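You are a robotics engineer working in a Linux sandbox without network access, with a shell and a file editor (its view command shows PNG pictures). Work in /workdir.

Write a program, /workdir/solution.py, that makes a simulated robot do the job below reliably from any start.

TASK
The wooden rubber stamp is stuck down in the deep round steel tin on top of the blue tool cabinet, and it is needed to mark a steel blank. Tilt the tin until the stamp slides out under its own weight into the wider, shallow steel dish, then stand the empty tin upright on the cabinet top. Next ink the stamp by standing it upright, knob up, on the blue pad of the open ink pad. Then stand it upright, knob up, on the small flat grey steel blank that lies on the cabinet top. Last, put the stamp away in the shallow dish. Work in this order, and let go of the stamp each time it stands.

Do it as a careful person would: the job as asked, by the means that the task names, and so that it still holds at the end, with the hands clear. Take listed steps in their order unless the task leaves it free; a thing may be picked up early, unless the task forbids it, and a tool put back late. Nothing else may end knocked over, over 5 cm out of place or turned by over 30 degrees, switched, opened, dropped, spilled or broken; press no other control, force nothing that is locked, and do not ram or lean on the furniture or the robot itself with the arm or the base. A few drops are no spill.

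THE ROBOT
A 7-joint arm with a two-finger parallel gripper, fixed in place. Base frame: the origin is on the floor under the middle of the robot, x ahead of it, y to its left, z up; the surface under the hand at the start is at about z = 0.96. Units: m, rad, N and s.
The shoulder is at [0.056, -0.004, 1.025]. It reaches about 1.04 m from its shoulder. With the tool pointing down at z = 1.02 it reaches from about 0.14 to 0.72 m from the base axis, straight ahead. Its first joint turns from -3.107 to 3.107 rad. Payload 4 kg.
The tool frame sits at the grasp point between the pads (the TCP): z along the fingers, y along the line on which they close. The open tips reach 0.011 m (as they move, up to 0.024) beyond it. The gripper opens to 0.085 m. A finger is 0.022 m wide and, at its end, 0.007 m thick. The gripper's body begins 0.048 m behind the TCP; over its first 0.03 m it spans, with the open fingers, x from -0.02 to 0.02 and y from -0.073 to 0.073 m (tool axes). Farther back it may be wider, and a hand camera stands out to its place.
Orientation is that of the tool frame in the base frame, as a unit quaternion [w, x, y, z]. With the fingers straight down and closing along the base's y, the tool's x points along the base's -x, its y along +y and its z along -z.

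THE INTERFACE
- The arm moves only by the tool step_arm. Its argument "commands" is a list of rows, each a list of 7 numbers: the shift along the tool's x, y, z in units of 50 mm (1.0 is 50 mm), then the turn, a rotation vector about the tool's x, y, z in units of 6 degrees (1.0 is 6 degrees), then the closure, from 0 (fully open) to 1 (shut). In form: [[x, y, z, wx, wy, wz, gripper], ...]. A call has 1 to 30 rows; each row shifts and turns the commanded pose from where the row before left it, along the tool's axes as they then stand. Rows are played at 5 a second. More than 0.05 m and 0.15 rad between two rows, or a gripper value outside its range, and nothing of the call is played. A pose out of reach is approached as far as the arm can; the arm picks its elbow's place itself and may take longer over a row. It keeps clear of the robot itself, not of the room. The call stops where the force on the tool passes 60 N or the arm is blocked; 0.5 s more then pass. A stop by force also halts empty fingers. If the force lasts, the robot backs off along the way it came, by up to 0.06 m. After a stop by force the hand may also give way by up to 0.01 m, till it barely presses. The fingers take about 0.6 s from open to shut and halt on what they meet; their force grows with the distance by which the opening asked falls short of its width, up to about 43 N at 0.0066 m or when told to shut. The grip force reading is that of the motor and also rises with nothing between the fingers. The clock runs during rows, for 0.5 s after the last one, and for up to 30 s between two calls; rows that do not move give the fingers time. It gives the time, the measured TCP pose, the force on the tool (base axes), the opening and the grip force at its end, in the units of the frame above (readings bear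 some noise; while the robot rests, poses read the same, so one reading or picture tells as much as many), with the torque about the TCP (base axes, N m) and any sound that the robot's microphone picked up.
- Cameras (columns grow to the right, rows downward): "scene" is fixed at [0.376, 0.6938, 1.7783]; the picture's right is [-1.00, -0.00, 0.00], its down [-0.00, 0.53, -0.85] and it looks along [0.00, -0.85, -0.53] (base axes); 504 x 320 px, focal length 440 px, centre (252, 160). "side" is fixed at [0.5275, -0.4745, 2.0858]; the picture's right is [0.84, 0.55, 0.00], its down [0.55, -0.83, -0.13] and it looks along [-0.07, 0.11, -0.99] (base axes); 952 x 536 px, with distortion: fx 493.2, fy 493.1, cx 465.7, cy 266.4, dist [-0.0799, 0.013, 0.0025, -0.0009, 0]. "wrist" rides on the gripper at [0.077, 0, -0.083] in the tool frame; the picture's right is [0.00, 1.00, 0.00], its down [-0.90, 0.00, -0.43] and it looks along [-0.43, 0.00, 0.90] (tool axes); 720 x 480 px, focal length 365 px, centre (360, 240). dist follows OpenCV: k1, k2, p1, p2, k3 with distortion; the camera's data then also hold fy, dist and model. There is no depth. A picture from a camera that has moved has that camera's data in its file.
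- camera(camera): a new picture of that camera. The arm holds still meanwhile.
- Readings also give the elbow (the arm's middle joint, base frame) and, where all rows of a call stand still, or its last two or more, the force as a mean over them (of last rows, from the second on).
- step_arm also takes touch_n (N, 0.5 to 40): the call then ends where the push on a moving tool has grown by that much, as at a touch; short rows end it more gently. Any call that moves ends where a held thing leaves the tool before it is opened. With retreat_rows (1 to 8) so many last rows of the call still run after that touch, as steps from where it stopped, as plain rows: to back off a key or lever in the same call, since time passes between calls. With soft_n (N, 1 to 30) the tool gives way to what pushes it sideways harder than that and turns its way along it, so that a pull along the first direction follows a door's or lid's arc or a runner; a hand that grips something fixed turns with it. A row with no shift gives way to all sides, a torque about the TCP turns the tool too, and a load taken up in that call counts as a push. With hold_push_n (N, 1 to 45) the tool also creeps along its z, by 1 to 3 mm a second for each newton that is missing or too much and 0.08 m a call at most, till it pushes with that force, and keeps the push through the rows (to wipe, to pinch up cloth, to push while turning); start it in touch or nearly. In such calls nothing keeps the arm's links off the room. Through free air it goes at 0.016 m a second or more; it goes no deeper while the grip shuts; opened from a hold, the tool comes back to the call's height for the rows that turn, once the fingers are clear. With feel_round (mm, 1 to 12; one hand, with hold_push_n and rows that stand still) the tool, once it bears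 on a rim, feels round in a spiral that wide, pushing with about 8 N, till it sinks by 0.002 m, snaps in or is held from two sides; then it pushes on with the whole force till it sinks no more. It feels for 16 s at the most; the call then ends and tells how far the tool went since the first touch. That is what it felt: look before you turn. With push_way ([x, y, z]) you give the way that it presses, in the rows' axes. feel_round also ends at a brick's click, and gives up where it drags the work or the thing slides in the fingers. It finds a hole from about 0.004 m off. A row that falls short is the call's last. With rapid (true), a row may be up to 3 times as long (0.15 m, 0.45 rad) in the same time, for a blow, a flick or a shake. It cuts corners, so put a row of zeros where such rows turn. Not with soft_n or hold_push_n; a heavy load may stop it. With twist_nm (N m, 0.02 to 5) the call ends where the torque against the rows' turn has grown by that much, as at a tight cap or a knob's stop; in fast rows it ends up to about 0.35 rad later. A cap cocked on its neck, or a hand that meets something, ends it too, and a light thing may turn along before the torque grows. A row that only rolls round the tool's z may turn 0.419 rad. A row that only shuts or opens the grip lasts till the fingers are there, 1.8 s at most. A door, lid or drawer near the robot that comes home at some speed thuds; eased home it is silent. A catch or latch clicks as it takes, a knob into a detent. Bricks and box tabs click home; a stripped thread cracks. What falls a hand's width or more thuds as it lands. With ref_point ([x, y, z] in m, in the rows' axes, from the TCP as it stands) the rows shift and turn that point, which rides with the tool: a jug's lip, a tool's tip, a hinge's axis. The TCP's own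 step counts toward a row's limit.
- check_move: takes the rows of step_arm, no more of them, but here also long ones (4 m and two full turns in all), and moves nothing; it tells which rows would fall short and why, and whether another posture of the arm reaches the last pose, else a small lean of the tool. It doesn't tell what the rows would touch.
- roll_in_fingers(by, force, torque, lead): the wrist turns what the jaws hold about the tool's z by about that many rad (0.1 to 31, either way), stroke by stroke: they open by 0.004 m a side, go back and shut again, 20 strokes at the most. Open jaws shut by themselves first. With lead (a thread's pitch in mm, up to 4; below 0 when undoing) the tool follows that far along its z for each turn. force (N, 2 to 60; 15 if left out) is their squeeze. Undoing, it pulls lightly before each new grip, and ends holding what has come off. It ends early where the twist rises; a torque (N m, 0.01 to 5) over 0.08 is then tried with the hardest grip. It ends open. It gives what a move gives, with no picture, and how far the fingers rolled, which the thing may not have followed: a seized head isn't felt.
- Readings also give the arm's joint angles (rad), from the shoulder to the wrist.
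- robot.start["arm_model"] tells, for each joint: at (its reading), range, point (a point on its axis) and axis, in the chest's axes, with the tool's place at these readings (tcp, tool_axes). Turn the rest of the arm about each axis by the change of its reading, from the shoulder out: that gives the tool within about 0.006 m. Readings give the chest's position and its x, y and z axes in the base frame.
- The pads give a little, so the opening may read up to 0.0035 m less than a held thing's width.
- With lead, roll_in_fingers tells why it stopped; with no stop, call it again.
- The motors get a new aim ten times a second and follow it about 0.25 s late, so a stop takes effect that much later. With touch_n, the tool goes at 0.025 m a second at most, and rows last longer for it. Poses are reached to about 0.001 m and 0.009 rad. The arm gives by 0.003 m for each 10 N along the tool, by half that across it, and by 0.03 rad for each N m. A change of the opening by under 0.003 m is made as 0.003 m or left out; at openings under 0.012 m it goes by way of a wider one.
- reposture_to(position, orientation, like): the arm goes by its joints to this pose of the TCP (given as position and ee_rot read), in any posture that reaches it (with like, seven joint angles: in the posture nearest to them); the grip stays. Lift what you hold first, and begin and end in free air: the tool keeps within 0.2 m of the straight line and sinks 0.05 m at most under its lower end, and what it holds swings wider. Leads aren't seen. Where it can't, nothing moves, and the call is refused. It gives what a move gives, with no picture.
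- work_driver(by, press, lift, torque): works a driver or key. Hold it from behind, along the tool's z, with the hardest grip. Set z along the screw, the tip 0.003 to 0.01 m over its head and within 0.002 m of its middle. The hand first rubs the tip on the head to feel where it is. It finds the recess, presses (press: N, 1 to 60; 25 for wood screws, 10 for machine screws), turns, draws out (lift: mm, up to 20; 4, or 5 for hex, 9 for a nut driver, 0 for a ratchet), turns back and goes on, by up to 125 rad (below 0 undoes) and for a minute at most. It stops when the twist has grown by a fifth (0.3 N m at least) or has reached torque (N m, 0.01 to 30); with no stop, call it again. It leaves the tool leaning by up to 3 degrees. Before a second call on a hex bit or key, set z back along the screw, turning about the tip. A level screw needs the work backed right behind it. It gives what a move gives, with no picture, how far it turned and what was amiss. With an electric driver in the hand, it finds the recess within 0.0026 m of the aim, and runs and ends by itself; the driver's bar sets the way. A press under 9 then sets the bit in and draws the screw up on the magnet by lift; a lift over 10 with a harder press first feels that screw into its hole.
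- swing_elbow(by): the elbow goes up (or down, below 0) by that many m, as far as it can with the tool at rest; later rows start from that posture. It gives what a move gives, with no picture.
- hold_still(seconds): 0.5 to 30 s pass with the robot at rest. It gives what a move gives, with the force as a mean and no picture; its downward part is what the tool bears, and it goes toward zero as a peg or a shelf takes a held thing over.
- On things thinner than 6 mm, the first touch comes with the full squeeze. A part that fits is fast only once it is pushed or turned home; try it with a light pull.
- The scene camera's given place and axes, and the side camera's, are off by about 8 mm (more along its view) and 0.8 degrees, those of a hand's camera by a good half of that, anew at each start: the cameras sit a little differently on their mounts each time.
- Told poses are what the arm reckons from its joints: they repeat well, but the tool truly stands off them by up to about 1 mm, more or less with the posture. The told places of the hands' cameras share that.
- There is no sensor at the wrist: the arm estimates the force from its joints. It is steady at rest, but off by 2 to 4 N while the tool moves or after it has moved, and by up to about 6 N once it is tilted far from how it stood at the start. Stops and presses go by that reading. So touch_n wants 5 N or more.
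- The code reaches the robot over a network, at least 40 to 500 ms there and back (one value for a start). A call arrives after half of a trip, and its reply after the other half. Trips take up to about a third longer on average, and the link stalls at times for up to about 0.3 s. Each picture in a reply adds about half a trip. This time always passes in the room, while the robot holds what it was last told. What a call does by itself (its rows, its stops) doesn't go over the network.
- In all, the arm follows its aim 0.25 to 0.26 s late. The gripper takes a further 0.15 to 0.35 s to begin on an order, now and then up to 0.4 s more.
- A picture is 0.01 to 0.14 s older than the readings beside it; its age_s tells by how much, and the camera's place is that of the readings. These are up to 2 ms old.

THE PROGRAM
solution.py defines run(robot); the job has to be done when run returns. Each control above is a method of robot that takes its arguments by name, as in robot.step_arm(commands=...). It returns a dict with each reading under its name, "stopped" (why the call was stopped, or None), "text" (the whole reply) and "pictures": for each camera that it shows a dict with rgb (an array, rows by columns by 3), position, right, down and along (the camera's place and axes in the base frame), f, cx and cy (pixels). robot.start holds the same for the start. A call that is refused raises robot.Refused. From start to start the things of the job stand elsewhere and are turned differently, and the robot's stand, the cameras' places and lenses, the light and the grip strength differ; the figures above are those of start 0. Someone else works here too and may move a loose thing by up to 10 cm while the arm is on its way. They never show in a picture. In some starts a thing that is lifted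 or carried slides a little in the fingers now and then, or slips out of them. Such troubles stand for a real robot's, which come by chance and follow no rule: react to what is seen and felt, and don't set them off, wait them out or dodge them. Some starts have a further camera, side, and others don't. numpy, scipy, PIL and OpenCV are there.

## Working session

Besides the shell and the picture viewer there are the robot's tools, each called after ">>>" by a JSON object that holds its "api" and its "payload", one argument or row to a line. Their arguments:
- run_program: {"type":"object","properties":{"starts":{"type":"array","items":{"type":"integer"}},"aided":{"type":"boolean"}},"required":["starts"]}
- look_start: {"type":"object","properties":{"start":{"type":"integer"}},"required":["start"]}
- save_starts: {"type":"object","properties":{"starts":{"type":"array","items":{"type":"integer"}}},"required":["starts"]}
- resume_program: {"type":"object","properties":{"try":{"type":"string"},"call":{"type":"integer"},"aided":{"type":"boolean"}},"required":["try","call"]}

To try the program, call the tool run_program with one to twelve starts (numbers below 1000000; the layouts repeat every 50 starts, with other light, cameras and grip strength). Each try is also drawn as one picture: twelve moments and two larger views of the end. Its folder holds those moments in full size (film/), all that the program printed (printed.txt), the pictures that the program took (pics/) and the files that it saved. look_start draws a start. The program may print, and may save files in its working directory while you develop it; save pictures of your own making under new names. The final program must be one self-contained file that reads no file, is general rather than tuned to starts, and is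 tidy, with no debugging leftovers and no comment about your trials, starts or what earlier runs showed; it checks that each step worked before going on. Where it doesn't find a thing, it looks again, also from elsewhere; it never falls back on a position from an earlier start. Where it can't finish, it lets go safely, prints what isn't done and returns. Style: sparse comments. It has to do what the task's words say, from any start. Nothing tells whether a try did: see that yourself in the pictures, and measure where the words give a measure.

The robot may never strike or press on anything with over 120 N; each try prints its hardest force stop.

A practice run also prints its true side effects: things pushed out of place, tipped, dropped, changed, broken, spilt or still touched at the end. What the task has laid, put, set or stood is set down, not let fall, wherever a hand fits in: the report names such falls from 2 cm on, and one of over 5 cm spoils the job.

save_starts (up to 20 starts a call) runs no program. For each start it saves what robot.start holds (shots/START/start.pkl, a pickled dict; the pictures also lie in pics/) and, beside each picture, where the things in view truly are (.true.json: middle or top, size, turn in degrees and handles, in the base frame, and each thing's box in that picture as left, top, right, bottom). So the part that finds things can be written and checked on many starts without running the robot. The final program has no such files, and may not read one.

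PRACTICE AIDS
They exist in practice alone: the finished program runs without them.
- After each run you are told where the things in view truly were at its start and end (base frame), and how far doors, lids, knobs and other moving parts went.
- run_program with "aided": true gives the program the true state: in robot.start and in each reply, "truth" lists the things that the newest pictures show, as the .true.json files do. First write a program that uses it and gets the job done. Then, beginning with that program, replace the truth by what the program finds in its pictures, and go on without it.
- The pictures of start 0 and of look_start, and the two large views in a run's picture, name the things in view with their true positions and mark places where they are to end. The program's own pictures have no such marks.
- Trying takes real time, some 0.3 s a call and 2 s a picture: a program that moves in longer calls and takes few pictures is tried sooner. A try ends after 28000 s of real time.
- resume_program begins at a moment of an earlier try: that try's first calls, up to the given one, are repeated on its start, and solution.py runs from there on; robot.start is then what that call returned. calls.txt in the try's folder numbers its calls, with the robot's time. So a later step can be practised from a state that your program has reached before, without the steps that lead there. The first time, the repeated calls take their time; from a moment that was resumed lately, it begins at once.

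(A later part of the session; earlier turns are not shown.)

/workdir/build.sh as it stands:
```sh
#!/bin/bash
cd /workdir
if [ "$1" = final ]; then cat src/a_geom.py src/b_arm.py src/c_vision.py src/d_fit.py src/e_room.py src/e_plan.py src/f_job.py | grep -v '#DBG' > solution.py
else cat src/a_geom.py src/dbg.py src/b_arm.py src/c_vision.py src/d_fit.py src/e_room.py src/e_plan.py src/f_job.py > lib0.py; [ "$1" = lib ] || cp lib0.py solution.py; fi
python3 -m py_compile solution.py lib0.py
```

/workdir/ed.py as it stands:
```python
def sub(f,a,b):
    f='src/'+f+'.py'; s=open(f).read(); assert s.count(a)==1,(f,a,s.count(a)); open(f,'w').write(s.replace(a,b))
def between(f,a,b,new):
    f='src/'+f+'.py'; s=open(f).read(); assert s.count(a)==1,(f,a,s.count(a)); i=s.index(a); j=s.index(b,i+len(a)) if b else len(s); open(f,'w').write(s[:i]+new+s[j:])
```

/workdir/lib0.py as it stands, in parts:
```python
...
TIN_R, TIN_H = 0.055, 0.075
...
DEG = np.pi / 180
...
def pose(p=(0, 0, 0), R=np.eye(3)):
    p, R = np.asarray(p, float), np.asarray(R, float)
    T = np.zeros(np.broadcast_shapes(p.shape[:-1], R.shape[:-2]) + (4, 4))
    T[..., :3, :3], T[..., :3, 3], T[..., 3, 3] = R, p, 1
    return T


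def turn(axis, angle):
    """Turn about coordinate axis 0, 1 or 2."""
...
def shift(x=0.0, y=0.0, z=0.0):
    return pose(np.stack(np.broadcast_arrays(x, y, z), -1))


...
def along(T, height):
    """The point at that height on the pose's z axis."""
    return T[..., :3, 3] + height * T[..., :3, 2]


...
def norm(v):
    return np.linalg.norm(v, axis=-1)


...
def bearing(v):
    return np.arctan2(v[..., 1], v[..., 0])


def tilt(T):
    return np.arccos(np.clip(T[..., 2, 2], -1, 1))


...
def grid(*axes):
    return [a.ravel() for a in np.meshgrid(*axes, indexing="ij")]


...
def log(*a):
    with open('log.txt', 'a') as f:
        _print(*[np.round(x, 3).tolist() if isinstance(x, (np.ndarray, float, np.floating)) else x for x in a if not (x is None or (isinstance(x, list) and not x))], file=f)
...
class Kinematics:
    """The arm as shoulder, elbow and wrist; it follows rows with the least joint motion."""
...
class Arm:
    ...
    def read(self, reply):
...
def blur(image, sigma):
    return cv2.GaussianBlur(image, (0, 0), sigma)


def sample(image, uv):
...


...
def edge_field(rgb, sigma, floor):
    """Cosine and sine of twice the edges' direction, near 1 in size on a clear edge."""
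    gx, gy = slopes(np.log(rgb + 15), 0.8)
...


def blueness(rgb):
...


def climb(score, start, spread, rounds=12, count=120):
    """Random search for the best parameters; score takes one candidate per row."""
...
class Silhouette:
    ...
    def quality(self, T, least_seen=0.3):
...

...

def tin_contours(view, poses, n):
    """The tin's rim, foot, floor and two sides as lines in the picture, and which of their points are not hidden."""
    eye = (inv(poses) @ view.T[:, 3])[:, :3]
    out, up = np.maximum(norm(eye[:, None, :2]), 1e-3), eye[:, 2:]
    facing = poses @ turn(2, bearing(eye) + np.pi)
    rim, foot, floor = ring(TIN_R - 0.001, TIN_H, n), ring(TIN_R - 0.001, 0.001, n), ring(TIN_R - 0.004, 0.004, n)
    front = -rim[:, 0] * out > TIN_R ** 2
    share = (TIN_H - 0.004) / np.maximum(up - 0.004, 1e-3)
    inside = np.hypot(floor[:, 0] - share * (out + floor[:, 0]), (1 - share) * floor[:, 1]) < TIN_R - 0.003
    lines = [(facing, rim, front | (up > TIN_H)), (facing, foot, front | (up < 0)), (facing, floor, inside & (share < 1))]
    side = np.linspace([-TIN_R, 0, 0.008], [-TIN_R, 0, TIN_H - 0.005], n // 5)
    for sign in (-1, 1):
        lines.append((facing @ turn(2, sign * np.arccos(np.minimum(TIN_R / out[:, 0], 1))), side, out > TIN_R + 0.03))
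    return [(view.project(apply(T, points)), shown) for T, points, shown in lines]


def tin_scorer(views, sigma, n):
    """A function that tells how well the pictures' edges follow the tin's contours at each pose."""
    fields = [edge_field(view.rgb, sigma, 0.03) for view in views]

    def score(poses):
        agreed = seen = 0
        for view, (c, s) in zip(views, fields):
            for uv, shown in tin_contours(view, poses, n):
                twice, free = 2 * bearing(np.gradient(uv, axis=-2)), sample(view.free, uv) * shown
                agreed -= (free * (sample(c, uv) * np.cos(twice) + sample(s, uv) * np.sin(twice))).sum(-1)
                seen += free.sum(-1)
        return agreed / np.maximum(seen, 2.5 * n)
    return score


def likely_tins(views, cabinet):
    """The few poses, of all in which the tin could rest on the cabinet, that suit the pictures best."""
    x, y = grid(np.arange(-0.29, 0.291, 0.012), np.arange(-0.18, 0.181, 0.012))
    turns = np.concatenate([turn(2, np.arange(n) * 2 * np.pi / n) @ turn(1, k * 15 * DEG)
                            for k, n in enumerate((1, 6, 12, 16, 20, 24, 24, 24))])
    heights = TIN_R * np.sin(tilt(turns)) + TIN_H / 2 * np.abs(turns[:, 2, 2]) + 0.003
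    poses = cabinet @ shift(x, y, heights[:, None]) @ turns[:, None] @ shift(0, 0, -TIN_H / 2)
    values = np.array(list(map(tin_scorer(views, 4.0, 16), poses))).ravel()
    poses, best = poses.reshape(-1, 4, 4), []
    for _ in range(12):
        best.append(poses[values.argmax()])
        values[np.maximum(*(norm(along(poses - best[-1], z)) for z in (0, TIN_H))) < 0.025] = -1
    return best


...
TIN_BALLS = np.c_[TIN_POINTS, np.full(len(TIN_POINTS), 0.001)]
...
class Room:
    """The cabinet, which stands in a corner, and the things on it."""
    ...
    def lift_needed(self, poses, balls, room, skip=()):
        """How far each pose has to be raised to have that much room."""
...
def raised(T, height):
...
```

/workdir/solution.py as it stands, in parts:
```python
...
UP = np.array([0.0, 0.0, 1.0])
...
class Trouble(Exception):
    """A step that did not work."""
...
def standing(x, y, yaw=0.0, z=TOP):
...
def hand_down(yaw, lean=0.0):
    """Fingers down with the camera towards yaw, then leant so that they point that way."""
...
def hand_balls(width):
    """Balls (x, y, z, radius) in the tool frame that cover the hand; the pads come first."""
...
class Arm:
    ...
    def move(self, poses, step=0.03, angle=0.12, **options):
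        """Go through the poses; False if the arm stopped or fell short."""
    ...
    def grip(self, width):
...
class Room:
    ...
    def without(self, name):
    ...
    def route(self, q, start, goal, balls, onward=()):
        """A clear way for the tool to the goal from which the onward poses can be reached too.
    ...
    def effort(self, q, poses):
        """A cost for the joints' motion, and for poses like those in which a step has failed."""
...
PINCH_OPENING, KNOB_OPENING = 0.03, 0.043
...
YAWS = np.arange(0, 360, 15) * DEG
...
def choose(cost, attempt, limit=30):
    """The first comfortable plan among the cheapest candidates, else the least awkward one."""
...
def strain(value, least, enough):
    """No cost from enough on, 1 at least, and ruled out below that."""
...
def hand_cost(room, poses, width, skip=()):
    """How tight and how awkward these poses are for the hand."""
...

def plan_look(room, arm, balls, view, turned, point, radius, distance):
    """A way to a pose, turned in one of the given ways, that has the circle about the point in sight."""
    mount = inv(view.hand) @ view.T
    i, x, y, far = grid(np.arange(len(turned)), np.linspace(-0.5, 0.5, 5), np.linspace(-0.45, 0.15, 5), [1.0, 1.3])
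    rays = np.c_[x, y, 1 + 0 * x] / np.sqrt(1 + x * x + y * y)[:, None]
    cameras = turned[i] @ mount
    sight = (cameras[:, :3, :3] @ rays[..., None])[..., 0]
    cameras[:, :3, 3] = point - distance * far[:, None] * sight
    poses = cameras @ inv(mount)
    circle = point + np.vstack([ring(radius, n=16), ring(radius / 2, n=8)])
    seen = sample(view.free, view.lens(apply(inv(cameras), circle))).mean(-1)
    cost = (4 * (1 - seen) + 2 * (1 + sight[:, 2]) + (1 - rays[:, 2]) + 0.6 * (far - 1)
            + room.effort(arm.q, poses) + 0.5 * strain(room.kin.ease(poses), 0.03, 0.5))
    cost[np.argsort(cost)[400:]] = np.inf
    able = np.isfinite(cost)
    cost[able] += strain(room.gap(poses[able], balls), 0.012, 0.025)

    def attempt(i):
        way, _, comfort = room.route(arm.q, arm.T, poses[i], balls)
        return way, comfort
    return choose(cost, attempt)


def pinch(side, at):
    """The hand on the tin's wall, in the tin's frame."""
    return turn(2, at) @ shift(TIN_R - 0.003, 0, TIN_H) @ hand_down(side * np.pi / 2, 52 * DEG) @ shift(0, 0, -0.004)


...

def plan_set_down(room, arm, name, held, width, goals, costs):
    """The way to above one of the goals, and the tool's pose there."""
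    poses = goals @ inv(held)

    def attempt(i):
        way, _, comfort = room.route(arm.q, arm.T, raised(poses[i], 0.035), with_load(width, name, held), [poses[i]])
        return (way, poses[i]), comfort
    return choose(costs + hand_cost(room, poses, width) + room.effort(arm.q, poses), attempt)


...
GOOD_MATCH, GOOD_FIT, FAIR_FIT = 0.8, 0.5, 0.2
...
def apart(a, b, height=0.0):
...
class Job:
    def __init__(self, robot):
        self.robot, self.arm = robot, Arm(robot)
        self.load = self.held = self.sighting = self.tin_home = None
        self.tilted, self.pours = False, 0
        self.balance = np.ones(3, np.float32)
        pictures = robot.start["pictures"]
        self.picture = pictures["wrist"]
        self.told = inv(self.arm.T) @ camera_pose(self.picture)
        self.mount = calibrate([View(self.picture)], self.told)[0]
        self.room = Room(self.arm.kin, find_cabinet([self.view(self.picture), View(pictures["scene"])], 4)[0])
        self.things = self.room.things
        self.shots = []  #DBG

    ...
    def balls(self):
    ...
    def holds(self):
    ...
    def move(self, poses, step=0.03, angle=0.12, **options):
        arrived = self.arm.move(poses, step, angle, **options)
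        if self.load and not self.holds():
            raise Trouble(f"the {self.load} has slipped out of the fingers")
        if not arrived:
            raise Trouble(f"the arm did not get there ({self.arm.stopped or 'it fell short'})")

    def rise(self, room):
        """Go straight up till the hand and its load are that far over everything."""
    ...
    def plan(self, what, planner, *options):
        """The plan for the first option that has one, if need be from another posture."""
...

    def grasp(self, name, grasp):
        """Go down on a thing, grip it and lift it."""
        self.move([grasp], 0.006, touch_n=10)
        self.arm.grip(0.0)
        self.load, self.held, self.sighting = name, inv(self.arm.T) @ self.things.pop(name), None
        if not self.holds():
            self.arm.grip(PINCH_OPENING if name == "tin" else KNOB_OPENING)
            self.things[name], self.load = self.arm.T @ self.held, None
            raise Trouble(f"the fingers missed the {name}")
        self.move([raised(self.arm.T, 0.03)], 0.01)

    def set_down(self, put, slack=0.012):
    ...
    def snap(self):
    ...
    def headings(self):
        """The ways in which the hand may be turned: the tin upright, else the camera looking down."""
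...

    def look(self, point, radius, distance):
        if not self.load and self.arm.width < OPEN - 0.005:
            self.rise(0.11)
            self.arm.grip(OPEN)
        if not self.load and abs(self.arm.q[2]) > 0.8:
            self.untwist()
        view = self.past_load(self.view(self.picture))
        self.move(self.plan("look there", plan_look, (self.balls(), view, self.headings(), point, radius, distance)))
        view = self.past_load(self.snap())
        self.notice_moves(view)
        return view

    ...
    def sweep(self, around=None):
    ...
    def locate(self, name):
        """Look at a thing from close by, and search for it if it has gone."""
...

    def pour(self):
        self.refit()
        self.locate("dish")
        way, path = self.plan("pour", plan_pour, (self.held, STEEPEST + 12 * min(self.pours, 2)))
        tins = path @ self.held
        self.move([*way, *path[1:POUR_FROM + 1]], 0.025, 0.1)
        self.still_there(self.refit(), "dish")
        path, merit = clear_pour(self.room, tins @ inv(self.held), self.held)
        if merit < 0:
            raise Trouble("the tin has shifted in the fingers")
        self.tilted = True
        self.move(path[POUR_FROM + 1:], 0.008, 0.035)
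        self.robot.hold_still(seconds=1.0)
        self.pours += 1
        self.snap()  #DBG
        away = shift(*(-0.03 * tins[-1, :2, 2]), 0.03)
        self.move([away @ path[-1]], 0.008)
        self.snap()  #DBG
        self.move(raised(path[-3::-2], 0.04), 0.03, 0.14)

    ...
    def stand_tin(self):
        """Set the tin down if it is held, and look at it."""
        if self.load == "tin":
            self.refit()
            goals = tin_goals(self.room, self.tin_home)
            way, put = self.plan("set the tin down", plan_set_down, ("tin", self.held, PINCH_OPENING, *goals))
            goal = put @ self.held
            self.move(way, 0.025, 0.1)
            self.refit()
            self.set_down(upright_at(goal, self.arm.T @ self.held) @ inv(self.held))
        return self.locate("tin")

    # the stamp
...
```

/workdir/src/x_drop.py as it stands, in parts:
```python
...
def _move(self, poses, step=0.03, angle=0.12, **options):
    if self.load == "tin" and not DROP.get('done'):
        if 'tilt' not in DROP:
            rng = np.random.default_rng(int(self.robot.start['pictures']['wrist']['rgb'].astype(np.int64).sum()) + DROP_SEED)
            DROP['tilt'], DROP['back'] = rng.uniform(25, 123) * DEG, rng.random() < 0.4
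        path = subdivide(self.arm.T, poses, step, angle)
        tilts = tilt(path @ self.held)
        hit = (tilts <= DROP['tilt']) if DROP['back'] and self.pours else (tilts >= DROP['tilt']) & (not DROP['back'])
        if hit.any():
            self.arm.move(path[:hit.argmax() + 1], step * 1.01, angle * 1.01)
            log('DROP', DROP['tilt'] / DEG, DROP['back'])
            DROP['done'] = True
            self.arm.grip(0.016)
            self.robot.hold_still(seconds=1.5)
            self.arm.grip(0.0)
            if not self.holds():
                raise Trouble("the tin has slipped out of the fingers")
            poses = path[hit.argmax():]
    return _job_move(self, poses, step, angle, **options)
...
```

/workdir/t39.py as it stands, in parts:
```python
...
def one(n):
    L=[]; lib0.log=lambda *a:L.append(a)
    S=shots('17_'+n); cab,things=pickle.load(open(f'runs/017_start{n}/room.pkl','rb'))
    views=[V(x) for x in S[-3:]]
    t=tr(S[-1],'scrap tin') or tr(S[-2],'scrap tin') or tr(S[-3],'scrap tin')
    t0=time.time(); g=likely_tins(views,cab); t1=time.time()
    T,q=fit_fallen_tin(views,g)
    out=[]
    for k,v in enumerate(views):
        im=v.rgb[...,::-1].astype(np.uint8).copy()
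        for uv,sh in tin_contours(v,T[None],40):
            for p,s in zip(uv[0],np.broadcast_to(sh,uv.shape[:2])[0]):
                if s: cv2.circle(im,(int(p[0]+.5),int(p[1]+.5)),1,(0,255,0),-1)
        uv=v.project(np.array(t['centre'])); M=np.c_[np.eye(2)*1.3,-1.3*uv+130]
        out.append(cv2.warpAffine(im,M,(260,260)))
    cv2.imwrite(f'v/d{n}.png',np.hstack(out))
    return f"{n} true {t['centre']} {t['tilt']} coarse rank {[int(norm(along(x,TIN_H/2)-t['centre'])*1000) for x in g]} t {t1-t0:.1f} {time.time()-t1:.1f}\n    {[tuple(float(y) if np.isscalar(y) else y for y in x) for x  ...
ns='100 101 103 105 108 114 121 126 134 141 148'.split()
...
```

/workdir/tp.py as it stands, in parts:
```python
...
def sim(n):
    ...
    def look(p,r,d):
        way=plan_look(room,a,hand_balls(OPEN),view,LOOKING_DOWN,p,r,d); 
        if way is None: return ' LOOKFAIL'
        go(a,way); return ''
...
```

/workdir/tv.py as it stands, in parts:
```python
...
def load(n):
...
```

View /workdir/v/m1.png

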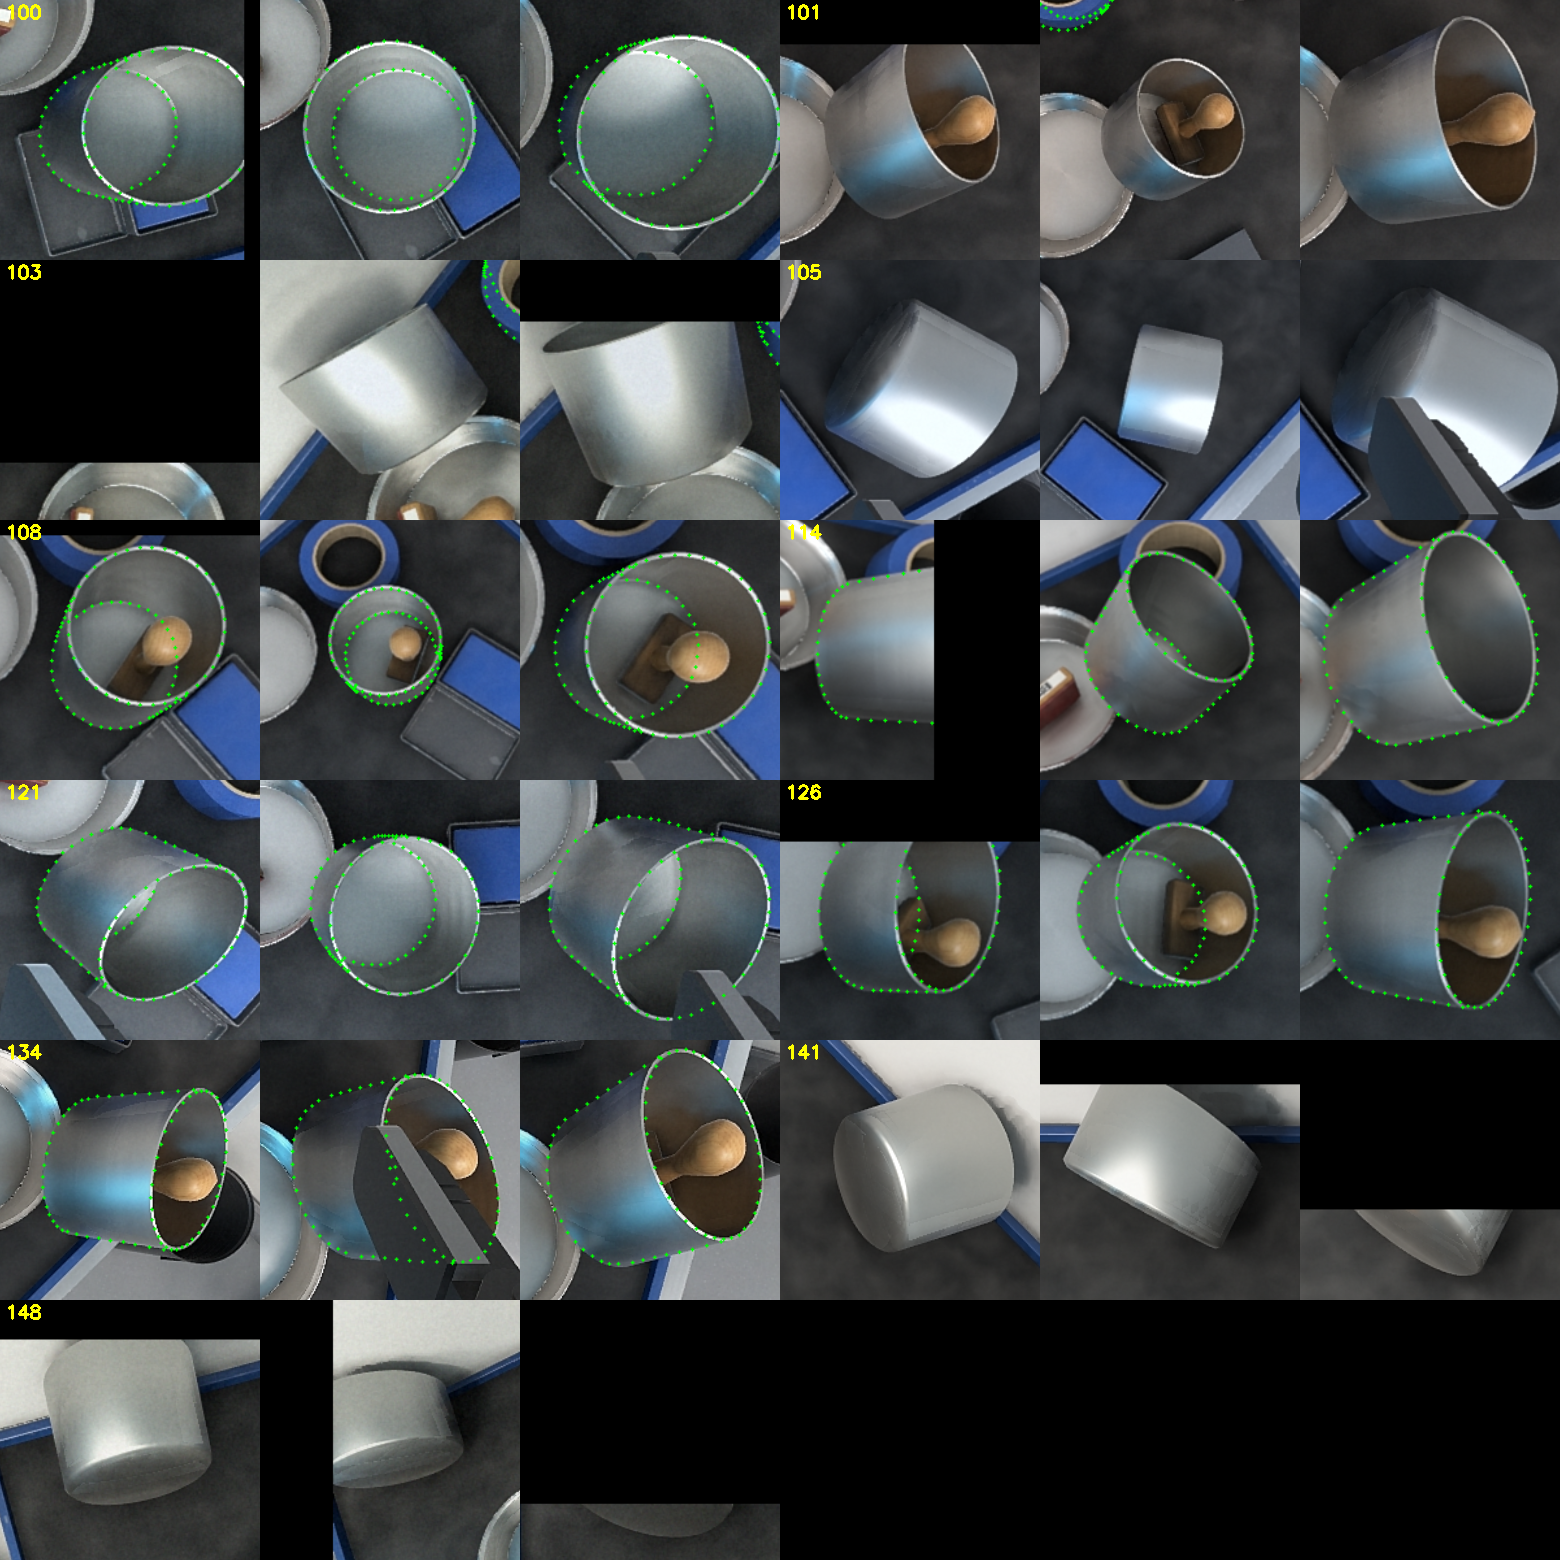

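```bash
cd /workdir; export OMP_NUM_THREADS=1 OPENBLAS_NUM_THREADS=1; cat > e1.py <<'E'
from ed import *
sub('d_fit',"return agreed / np.maximum(seen, 2.5 * n)","return agreed / (seen + n)")
between('d_fit','def likely_tins(','',
'''def likely_tins(views, room):
    """The few poses, of all in which the tin could rest on the cabinet, that suit the pictures best."""
    x, y = grid(np.arange(-0.288, 0.29, 0.012), np.arange(-0.18, 0.19, 0.012))
    turns = np.concatenate([turn(2, np.arange(n) * 2 * np.pi / n) @ turn(1, k * 15 * DEG)
                            for k, n in enumerate((1, 6, 12, 16, 20, 24, 24, 24))])
    heights = TIN_R * np.sin(tilt(turns)) + TIN_H / 2 * np.abs(turns[:, 2, 2])
    poses = room.cabinet @ shift(x, y, heights[:, None]) @ turns[:, None] @ shift(0, 0, -TIN_H / 2)
    values = np.array(list(map(tin_scorer(views, 4.0, 16), raised(poses, 0.004)))).ravel()
    poses = poses.reshape(-1, 4, 4)[np.argsort(-values)[:3000]]
    poses = raised(poses, room.lift_needed(poses, TIN_BALLS[::7], -0.006))
    values, best = tin_scorer(views, 3.0, 24)(poses), []
    for _ in range(14):
        best.append(poses[values.argmax()])
        values[np.maximum(*(norm(along(poses - best[-1], z)) for z in (0, TIN_H))) < 0.025] = -1
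    return best


def fit_fallen_tin(views, room, guesses):
    """The resting pose of the tin that suits the pictures best, starting from the guesses, and its quality."""
    spread = np.array([0.005, 0.005, 0.005, 0.1, 0.1])
    for sigma, scale, keep in ((3.0, 1.0, 4), (1.3, 0.35, 1)):
        match, results = tin_scorer(views, sigma, 40), []
        for guess in guesses:
            def poses(X):
                return pose(X[:, :3]) @ guess @ about_middle(turn(0, X[:, 3]) @ turn(1, X[:, 4]))

            def score(X):
                gap = room.gap(poses(X), TIN_BALLS[::5], ["walls"])
                return match(poses(X)) - 20 * np.maximum(np.abs(gap) - 0.005, 0)

            best, value = climb(score, np.zeros(5), scale * spread)
            results.append((value, poses(best[None])[0]))
        results.sort(key=lambda r: -r[0])
        guesses = [T for _, T in results[:keep]]
    log('  fallen tin', *[(round(float(v), 2), along(T, TIN_H / 2).round(3).tolist(), round(tilt(T) / DEG), round(bearing(T[:3, 2]) / DEG)) for v, T in results])  #DBG
    return guesses[0], results[0][0]
''')
sub('d_fit','def tin_contours(','''def about_middle(turned):
    return shift(0, 0, TIN_H / 2) @ turned @ shift(0, 0, -TIN_H / 2)


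def tin_contours(''')
s=open('t39.py').read()
s=s.replace("likely_tins(views,cab)","likely_tins(views,room)").replace("fit_fallen_tin(views,g)","fit_fallen_tin(views,room,g)").replace("    views=[","    room=Room(Kinematics(pickle.load(open(f'shots/{int(n)%50}/start.pkl','rb'))),cab,things)\n    views=[")
s=s.replace("[tuple(float(y) if np.isscalar(y) else y for y in x) for x in L[-1][1:]]","L[-1][1:]")
open('t39.py','w').write(s)
E
python3 e1.py; ./build.sh lib; python3 t39.py
```

```text
100 true [0.384, -0.53, 1.013] 8 coarse rank [6, 225, 16, 11, 210, 20, 195, 11, 23, 15, 144, 217, 223, 32] t 11.6 3.6
    ((0.71, [0.384, -0.532, 1.014], 8, 95), (0.71, [0.384, -0.532, 1.014], 8, 95), (0.71, [0.384, -0.532, 1.014], 8, 95), (0.71, [0.384, -0.532, 1.014], 8, 95))
101 true [0.496, -0.315, 1.021] 36 coarse rank [195, 188, 5, 213, 178, 216, 189, 114, 122, 196, 213, 195, 187, 117] t 9.9 3.3
    ((0.72, [0.495, -0.316, 1.02], 35, -137), (0.54, [0.652, -0.434, 1.011], 20, 124), (0.54, [0.652, -0.435, 1.01], 20, 124), (0.53, [0.65, -0.437, 1.008], 18, 133))
103 true [0.682, -0.413, 1.023] 49 coarse rank [151, 3, 142, 119, 131, 135, 128, 121, 122, 144, 169, 158, 116, 243] t 10.2 3.3
    ((0.61, [0.682, -0.416, 1.022], 50, -26), (0.49, [0.639, -0.545, 1.021], 29, 126), (0.49, [0.64, -0.547, 1.017], 28, 126), (0.49, [0.64, -0.547, 1.017], 28, 126))
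105 true [0.406, -0.521, 1.015] 90 coarse rank [242, 179, 256, 184, 178, 228, 176, 11, 244, 177, 167, 233, 13, 173] t 11.3 3.5
    ((0.58, [0.641, -0.58, 1.02], 27, 141), (0.58, [0.641, -0.58, 1.019], 27, 140), (0.58, [0.642, -0.582, 1.014], 27, 135), (0.57, [0.556, -0.44, 1.035], 148, -57))
108 true [0.498, -0.494, 0.997] 0 coarse rank [6, 18, 23, 114, 118, 122, 146, 26, 23, 24, 140, 151, 147, 110] t 9.6 3.6
    ((0.72, [0.5, -0.493, 1.0], 1, 131), (0.72, [0.5, -0.493, 0.999], 2, 153), (0.72, [0.501, -0.493, 1.0], 2, 149), (0.72, [0.501, -0.493, 1.0], 2, 68))
114 true [0.542, -0.597, 1.02] 34 coarse rank [4, 119, 129, 122, 217, 119, 63, 118, 318, 118, 142, 6, 217, 6] t 10.4 3.5
    ((0.71, [0.543, -0.596, 1.021], 33, -105), (0.42, [0.576, -0.479, 1.042], 46, 4), (0.37, [0.57, -0.48, 1.023], 13, -178), (0.37, [0.542, -0.645, 1.042], 48, -91))
121 true [0.656, 0.053, 1.016] 26 coarse rank [6, 167, 151, 169, 179, 146, 136, 185, 154, 199, 183, 195, 164, 10] t 10.4 3.7
    ((0.75, [0.656, 0.052, 1.016], 25, -95), (0.55, [0.811, 0.105, 1.022], 20, 171), (0.55, [0.811, 0.105, 1.022], 20, 171), (0.55, [0.811, 0.105, 1.022], 20, 171))
126 true [0.535, -0.464, 1.022] 40 coarse rank [4, 118, 119, 121, 101, 3, 136, 225, 122, 201, 201, 103, 116, 2] t 11.3 3.6
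    ((0.71, [0.535, -0.463, 1.022], 40, -145), (0.46, [0.606, -0.56, 1.021], 11, 122), (0.46, [0.606, -0.56, 1.021], 11, 122), (0.46, [0.607, -0.56, 1.021], 11, 122))
134 true [0.29, -0.343, 1.019] 32 coarse rank [3, 321, 307, 295, 337, 173, 313, 173, 133, 124, 308, 289, 128, 170] t 10.8 3.3
    ((0.72, [0.289, -0.345, 1.02], 32, -152), (0.49, [0.597, -0.436, 1.006], 14, 141), (0.48, [0.592, -0.435, 1.012], 23, 169), (0.48, [0.595, -0.432, 1.008], 17, 137))
141 true [0.7, 0.137, 1.014] 90 coarse rank [249, 240, 254, 263, 7, 7, 273, 242, 265, 251, 328, 327, 229, 238] t 12.5 3.5
    ((0.63, [0.7, 0.137, 1.019], 89, -28), (0.63, [0.7, 0.136, 1.017], 90, 153), (0.55, [0.654, -0.115, 1.002], 10, 125), (0.55, [0.655, -0.115, 1.002], 9, 127))
148 true [0.5, -0.573, 1.015] 90 coarse rank [287, 278, 302, 204, 293, 210, 220, 222, 316, 314, 311, 206, 204, 303] t 10.9 3.5
    ((0.57, [0.259, -0.743, 1.002], 10, 76), (0.57, [0.26, -0.743, 1.002], 10, 72), (0.57, [0.259, -0.742, 1.002], 10, 77), (0.57, [0.26, -0.742, 1.003], 10, 77))
```

```bash
cd /workdir; export OMP_NUM_THREADS=1 OPENBLAS_NUM_THREADS=1; cat > e1.py <<'E'
from ed import *
between('d_fit','def tin_scorer(','def likely_tins(','''def tin_scorer(views, sigma, n):
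    """A function that tells how well the pictures' edges, but for those of blue things, follow the tin's contours."""
    fields = [(*edge_field(view.rgb, sigma, 0.03), view.free * (blur(blueness(view.rgb), 4.0) < 0.1)) for view in views]

    def score(poses):
        agreed = seen = 0
        for view, (c, s, free) in zip(views, fields):
            for uv, shown in tin_contours(view, poses, n):
                twice, weight = 2 * bearing(np.gradient(uv, axis=-2)), sample(free, uv) * shown
                agreed -= (weight * (sample(c, uv) * np.cos(twice) + sample(s, uv) * np.sin(twice))).sum(-1)
                seen += weight.sum(-1)
        return agreed / (seen + n)
    return score


''')
E
python3 e1.py; ./build.sh lib; python3 t39.py
```

```text
100 true [0.384, -0.53, 1.013] 8 coarse rank [15, 6, 12, 20, 9, 144, 15, 32, 19, 127, 20, 140, 13, 131] t 11.6 3.3
    ((0.68, [0.383, -0.533, 1.013], 8, 95), (0.68, [0.384, -0.533, 1.014], 8, 95), (0.68, [0.384, -0.532, 1.013], 8, 95), (0.68, [0.383, -0.533, 1.013], 8, 95))
101 true [0.496, -0.315, 1.021] 36 coarse rank [5, 216, 114, 122, 117, 202, 201, 5, 213, 213, 126, 124, 124, 24] t 11.1 3.3
    ((0.72, [0.495, -0.316, 1.02], 35, -137), (0.53, [0.434, -0.515, 1.033], 109, 122), (0.53, [0.433, -0.515, 1.031], 72, -57), (0.53, [0.433, -0.515, 1.031], 72, -58))
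103 true [0.682, -0.413, 1.023] 49 coarse rank [3, 131, 128, 121, 122, 116, 124, 132, 243, 127, 243, 227, 127, 129] t 11.5 3.5
    ((0.62, [0.681, -0.416, 1.022], 50, -27), (0.44, [0.566, -0.604, 1.023], 62, -45), (0.4, [0.482, -0.542, 1.028], 101, 136), (0.37, [0.571, -0.359, 1.018], 4, 2))
105 true [0.406, -0.521, 1.015] 90 coarse rank [179, 13, 184, 178, 176, 177, 167, 11, 173, 178, 162, 169, 179, 167] t 7.8 3.4
    ((0.61, [0.409, -0.519, 1.019], 90, -148), (0.6, [0.408, -0.519, 1.019], 90, 32), (0.59, [0.562, -0.429, 1.037], 146, 1), (0.57, [0.556, -0.44, 1.034], 148, -56))
108 true [0.498, -0.494, 0.997] 0 coarse rank [6, 18, 23, 145, 25, 137, 26, 151, 32, 23, 147, 141, 30, 147] t 11.4 3.5
    ((0.7, [0.5, -0.493, 0.998], 2, 135), (0.7, [0.5, -0.493, 0.999], 2, 140), (0.7, [0.5, -0.493, 0.999], 2, 161), (0.69, [0.501, -0.493, 1.0], 2, 63))
114 true [0.542, -0.597, 1.02] 34 coarse rank [4, 119, 129, 118, 123, 6, 6, 118, 242, 143, 118, 9, 9, 233] t 11.2 3.5
    ((0.69, [0.543, -0.596, 1.021], 34, -105), (0.38, [0.57, -0.48, 1.021], 12, -180), (0.37, [0.571, -0.48, 1.023], 13, -178), (0.34, [0.543, -0.597, 1.022], 136, -57))
121 true [0.656, 0.053, 1.016] 26 coarse rank [6, 137, 13, 17, 133, 4, 6, 127, 190, 190, 4, 128, 9, 21] t 11.7 3.4
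    ((0.73, [0.656, 0.052, 1.017], 25, -94), (0.73, [0.656, 0.052, 1.017], 25, -94), (0.73, [0.656, 0.052, 1.017], 25, -94), (0.34, [0.658, 0.043, 1.018], 35, 123))
126 true [0.535, -0.464, 1.022] 40 coarse rank [3, 3, 111, 25, 10, 7, 15, 3, 20, 228, 4, 167, 4, 12] t 12.3 3.5
    ((0.69, [0.535, -0.463, 1.022], 40, -145), (0.69, [0.535, -0.463, 1.022], 40, -145), (0.4, [0.533, -0.461, 1.022], 139, -98), (0.34, [0.534, -0.462, 1.02], 30, 24))
134 true [0.29, -0.343, 1.019] 32 coarse rank [3, 133, 124, 180, 171, 128, 134, 129, 127, 170, 143, 142, 180, 180] t 9.5 3.4
    ((0.72, [0.289, -0.344, 1.02], 33, -152), (0.54, [0.431, -0.448, 1.035], 90, 22), (0.52, [0.432, -0.449, 1.028], 91, -158), (0.44, [0.401, -0.274, 1.03], 151, -65))
141 true [0.7, 0.137, 1.014] 90 coarse rank [7, 7, 229, 238, 222, 223, 241, 235, 11, 224, 332, 227, 332, 245] t 11.2 3.4
    ((0.63, [0.699, 0.136, 1.019], 89, -28), (0.62, [0.7, 0.136, 1.017], 90, 152), (0.4, [0.484, 0.054, 1.027], 18, 68), (0.38, [0.493, 0.062, 1.026], 19, 178))
148 true [0.5, -0.573, 1.015] 90 coarse rank [204, 210, 222, 220, 206, 204, 188, 222, 226, 195, 11, 216, 12, 204] t 10.8 3.6
    ((0.62, [0.501, -0.572, 1.016], 89, -48), (0.62, [0.502, -0.573, 1.016], 91, 132), (0.44, [0.308, -0.493, 1.028], 18, -168), (0.44, [0.308, -0.493, 1.027], 18, -168))
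```

```bash
cd /workdir; export OMP_NUM_THREADS=1 OPENBLAS_NUM_THREADS=1; cat > e1.py <<'E'
from ed import *
sub('e_plan','''def plan_look(room, arm, balls, view, turned, point, radius, distance):
    """A way to a pose, turned in one of the given ways, that has the circle about the point in sight."""''',
'''def plan_look(room, arm, balls, view, turned, point, radius, distance, side):
    """A way to a pose, turned in one of the given ways, that sees the circle about the point from that side."""''')
sub('e_plan',"2 * (1 + sight[:, 2])","2 * (1 + sight @ side)")
sub('e_plan','''def pinch(side, at):
    """The hand on the tin's wall, in the tin's frame."""
    return turn(2, at) @ shift(TIN_R - 0.003, 0, TIN_H) @ hand_down(side * np.pi / 2, 52 * DEG) @ shift(0, 0, -0.004)''',
'''def pinch(side, at, lean=52 * DEG):
    """The hand on the tin's wall, in the tin's frame."""
    return turn(2, at) @ shift(TIN_R - 0.003, 0, TIN_H) @ hand_down(side * np.pi / 2, lean) @ shift(0, 0, -0.004)''')
sub('e_plan','def plan_set_down(','''def plan_retrieve(room, arm):
    """The way to before the mouth of the fallen tin, and a grasp on its wall."""
    tin = room.things["tin"]
    side, at, lean = grid([-1, 1], YAWS, np.array([15, 33, 52]) * DEG)
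    grasps = tin @ pinch(side, at, lean)
    fronts = pose(0.04 * tin[:3, 2]) @ grasps
    cost = sum(hand_cost(room, poses, PINCH_OPENING, ["tin"]) for poses in (grasps, fronts))

    def attempt(i):
        onward = [grasps[i], raised(grasps[i], 0.04)]
        way, _, comfort = room.route(arm.q, arm.T, fronts[i], hand_balls(PINCH_OPENING), onward)
        return (way, grasps[i]), comfort
    return choose(cost + room.effort(arm.q, grasps) + strain(-grasps[:, 2, 2], -0.1, 0.7) - 0.5 * lean, attempt, 50)


def plan_set_down(''')
sub('f_job','''        self.tilted, self.pours = False, 0
''','''        self.tilted = self.fallen = False
        self.pours = 0
''')
sub('f_job','''    def grasp(self, name, grasp):
        """Go down on a thing, grip it and lift it."""''','''    def grasp(self, name, grasp, away=UP):
        """Go in on a thing, grip it and lift it."""''')
sub('f_job','''        self.move([raised(self.arm.T, 0.03)], 0.01)
''','''        self.move([pose(0.03 * away) @ self.arm.T], 0.01)
''')
sub('f_job','''        if self.load and not self.holds():
            self.things[self.load], self.load = standing(*(self.arm.T @ self.held)[:2, 3]), None
        self.rise(0.04 if self.load else 0.12)
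''','''        if self.load and not self.holds():
            self.fallen = self.load == "tin"
            self.things[self.load], self.load = standing(*(self.arm.T @ self.held)[:2, 3]), None
        self.rise(0.04 if self.load else 0.16 if self.fallen else 0.12)
''')
sub('f_job','def look(self, point, radius, distance):','def look(self, point, radius, distance, side=UP):')
sub('f_job','''        self.move(self.plan("look there", plan_look, (self.balls(), view, self.headings(), point, radius, distance)))
''','''        option = self.balls(), view, self.headings(), point, radius, distance, side
        self.move(self.plan("look there", plan_look, option))
''')
sub('f_job','''    def pour(self):''','''    def seek_fallen_tin(self):
        """Look over the cabinet, then at both ends of what may be the tin; gives the pictures."""
        spots, views = self.sweep(self.things.get("tin", self.things["dish"])[:3, 3]), []
        while spots:
            views += [self.look(*spot) for spot in spots[:4]]
            del spots[:4]
            guesses = likely_tins(views, self.room.without("tin"))
            tin, quality = fit_fallen_tin(views, self.room.without("tin"), guesses)
            for _ in range(3):
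                self.things["tin"] = before = tin
                for end in (1, -1) if tilt(tin) > 60 * DEG else (1,):
                    views.append(self.look(along(tin, TIN_H / 2), 0.08, 0.28, end * tin[:3, 2]))
                tin, quality = fit_fallen_tin(views, self.room.without("tin"), both_ways(tin) + guesses)
                if apart(tin, before, TIN_H / 2) < 0.02:
                    break
            if quality > GOOD_FIT:
                self.things["tin"] = tin
                return views
        raise Trouble("the fallen tin is not to be found")

    def retrieve_tin(self):
        views = self.seek_fallen_tin()
        for _ in range(3):
            tin = self.things["tin"]
            self.arm.grip(PINCH_OPENING)
            way, grasp = self.plan("grip the fallen tin", plan_retrieve, ())
            self.move(way)
            views.append(self.snap())
            self.things["tin"] = T = fit_fallen_tin(views[-3:], self.room.without("tin"), both_ways(tin))[0]
            if apart(T, tin, TIN_H) < 0.008:
                self.grasp("tin", pose(along(T - tin, TIN_H)) @ grasp, 0.7 * (UP + tin[:3, 2]))
                return
        raise Trouble("the fallen tin does not lie as it seemed to")

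    def pour(self):''')
sub('f_job','''        """Set the tin down if it is held, and look at it."""
        if self.load == "tin":
''','''        """Set the tin down if it is held or has fallen, and look at it."""
        if self.fallen and not self.load:
            self.retrieve_tin()
        if self.load == "tin":
''')
sub('f_job','''        return self.locate("tin")
''','''        self.fallen = True
        view = self.locate("tin")
        self.fallen = False
        return view
''')
sub('d_fit','def tin_contours(','''def both_ways(tin):
    return [tin, tin @ about_middle(turn(0, np.pi))]


def tin_contours(''')
E
python3 e1.py; sed -i 's/LOOKING_DOWN,p,r,d)/LOOKING_DOWN,p,r,d,UP)/' tp.py; grep -n "plan_look" t*.py; ./build.sh; cat src/x_drop.py >> solution.py; echo "DROP_SEED = 0
STOP_AFTER = 2" >> solution.py; python3 -m py_compile solution.py
```

```text
tp.py:32:        way=plan_look(room,a,hand_balls(OPEN),view,LOOKING_DOWN,p,r,d,UP); 
tq.py:9:        way=plan_look(room,a,hand_balls(OPEN),view,LOOKING_DOWN,along(S,.035),.07,.21); go(a,way)
```

```bash
cd /workdir; export OMP_NUM_THREADS=1 OPENBLAS_NUM_THREADS=1; cat > e1.py <<'E'
from ed import *
sub('f_job','self.load = self.held = self.sighting = self.tin_home = None','self.load = self.held = self.sighting = None')
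sub('f_job','''        self.things = self.room.things
''','''        self.things, self.tin_home = self.room.things, self.room.cabinet[:3, 3]
''')
sub('x_drop','self.arm.grip(0.016)','self.arm.grip(0.022)')
E
python3 e1.py; sed -i 's/,.07,.21)/,.07,.21,UP)/' tq.py; cat > bdrop.sh <<'E'
#!/bin/bash
cd /workdir; ./build.sh; cat src/x_drop.py >> solution.py; echo "DROP_SEED = ${1:-0}
STOP_AFTER = ${2:-2}" >> solution.py; python3 -m py_compile solution.py
E
chmod +x bdrop.sh; ./bdrop.sh 0 2
```

```text
(no output)
```

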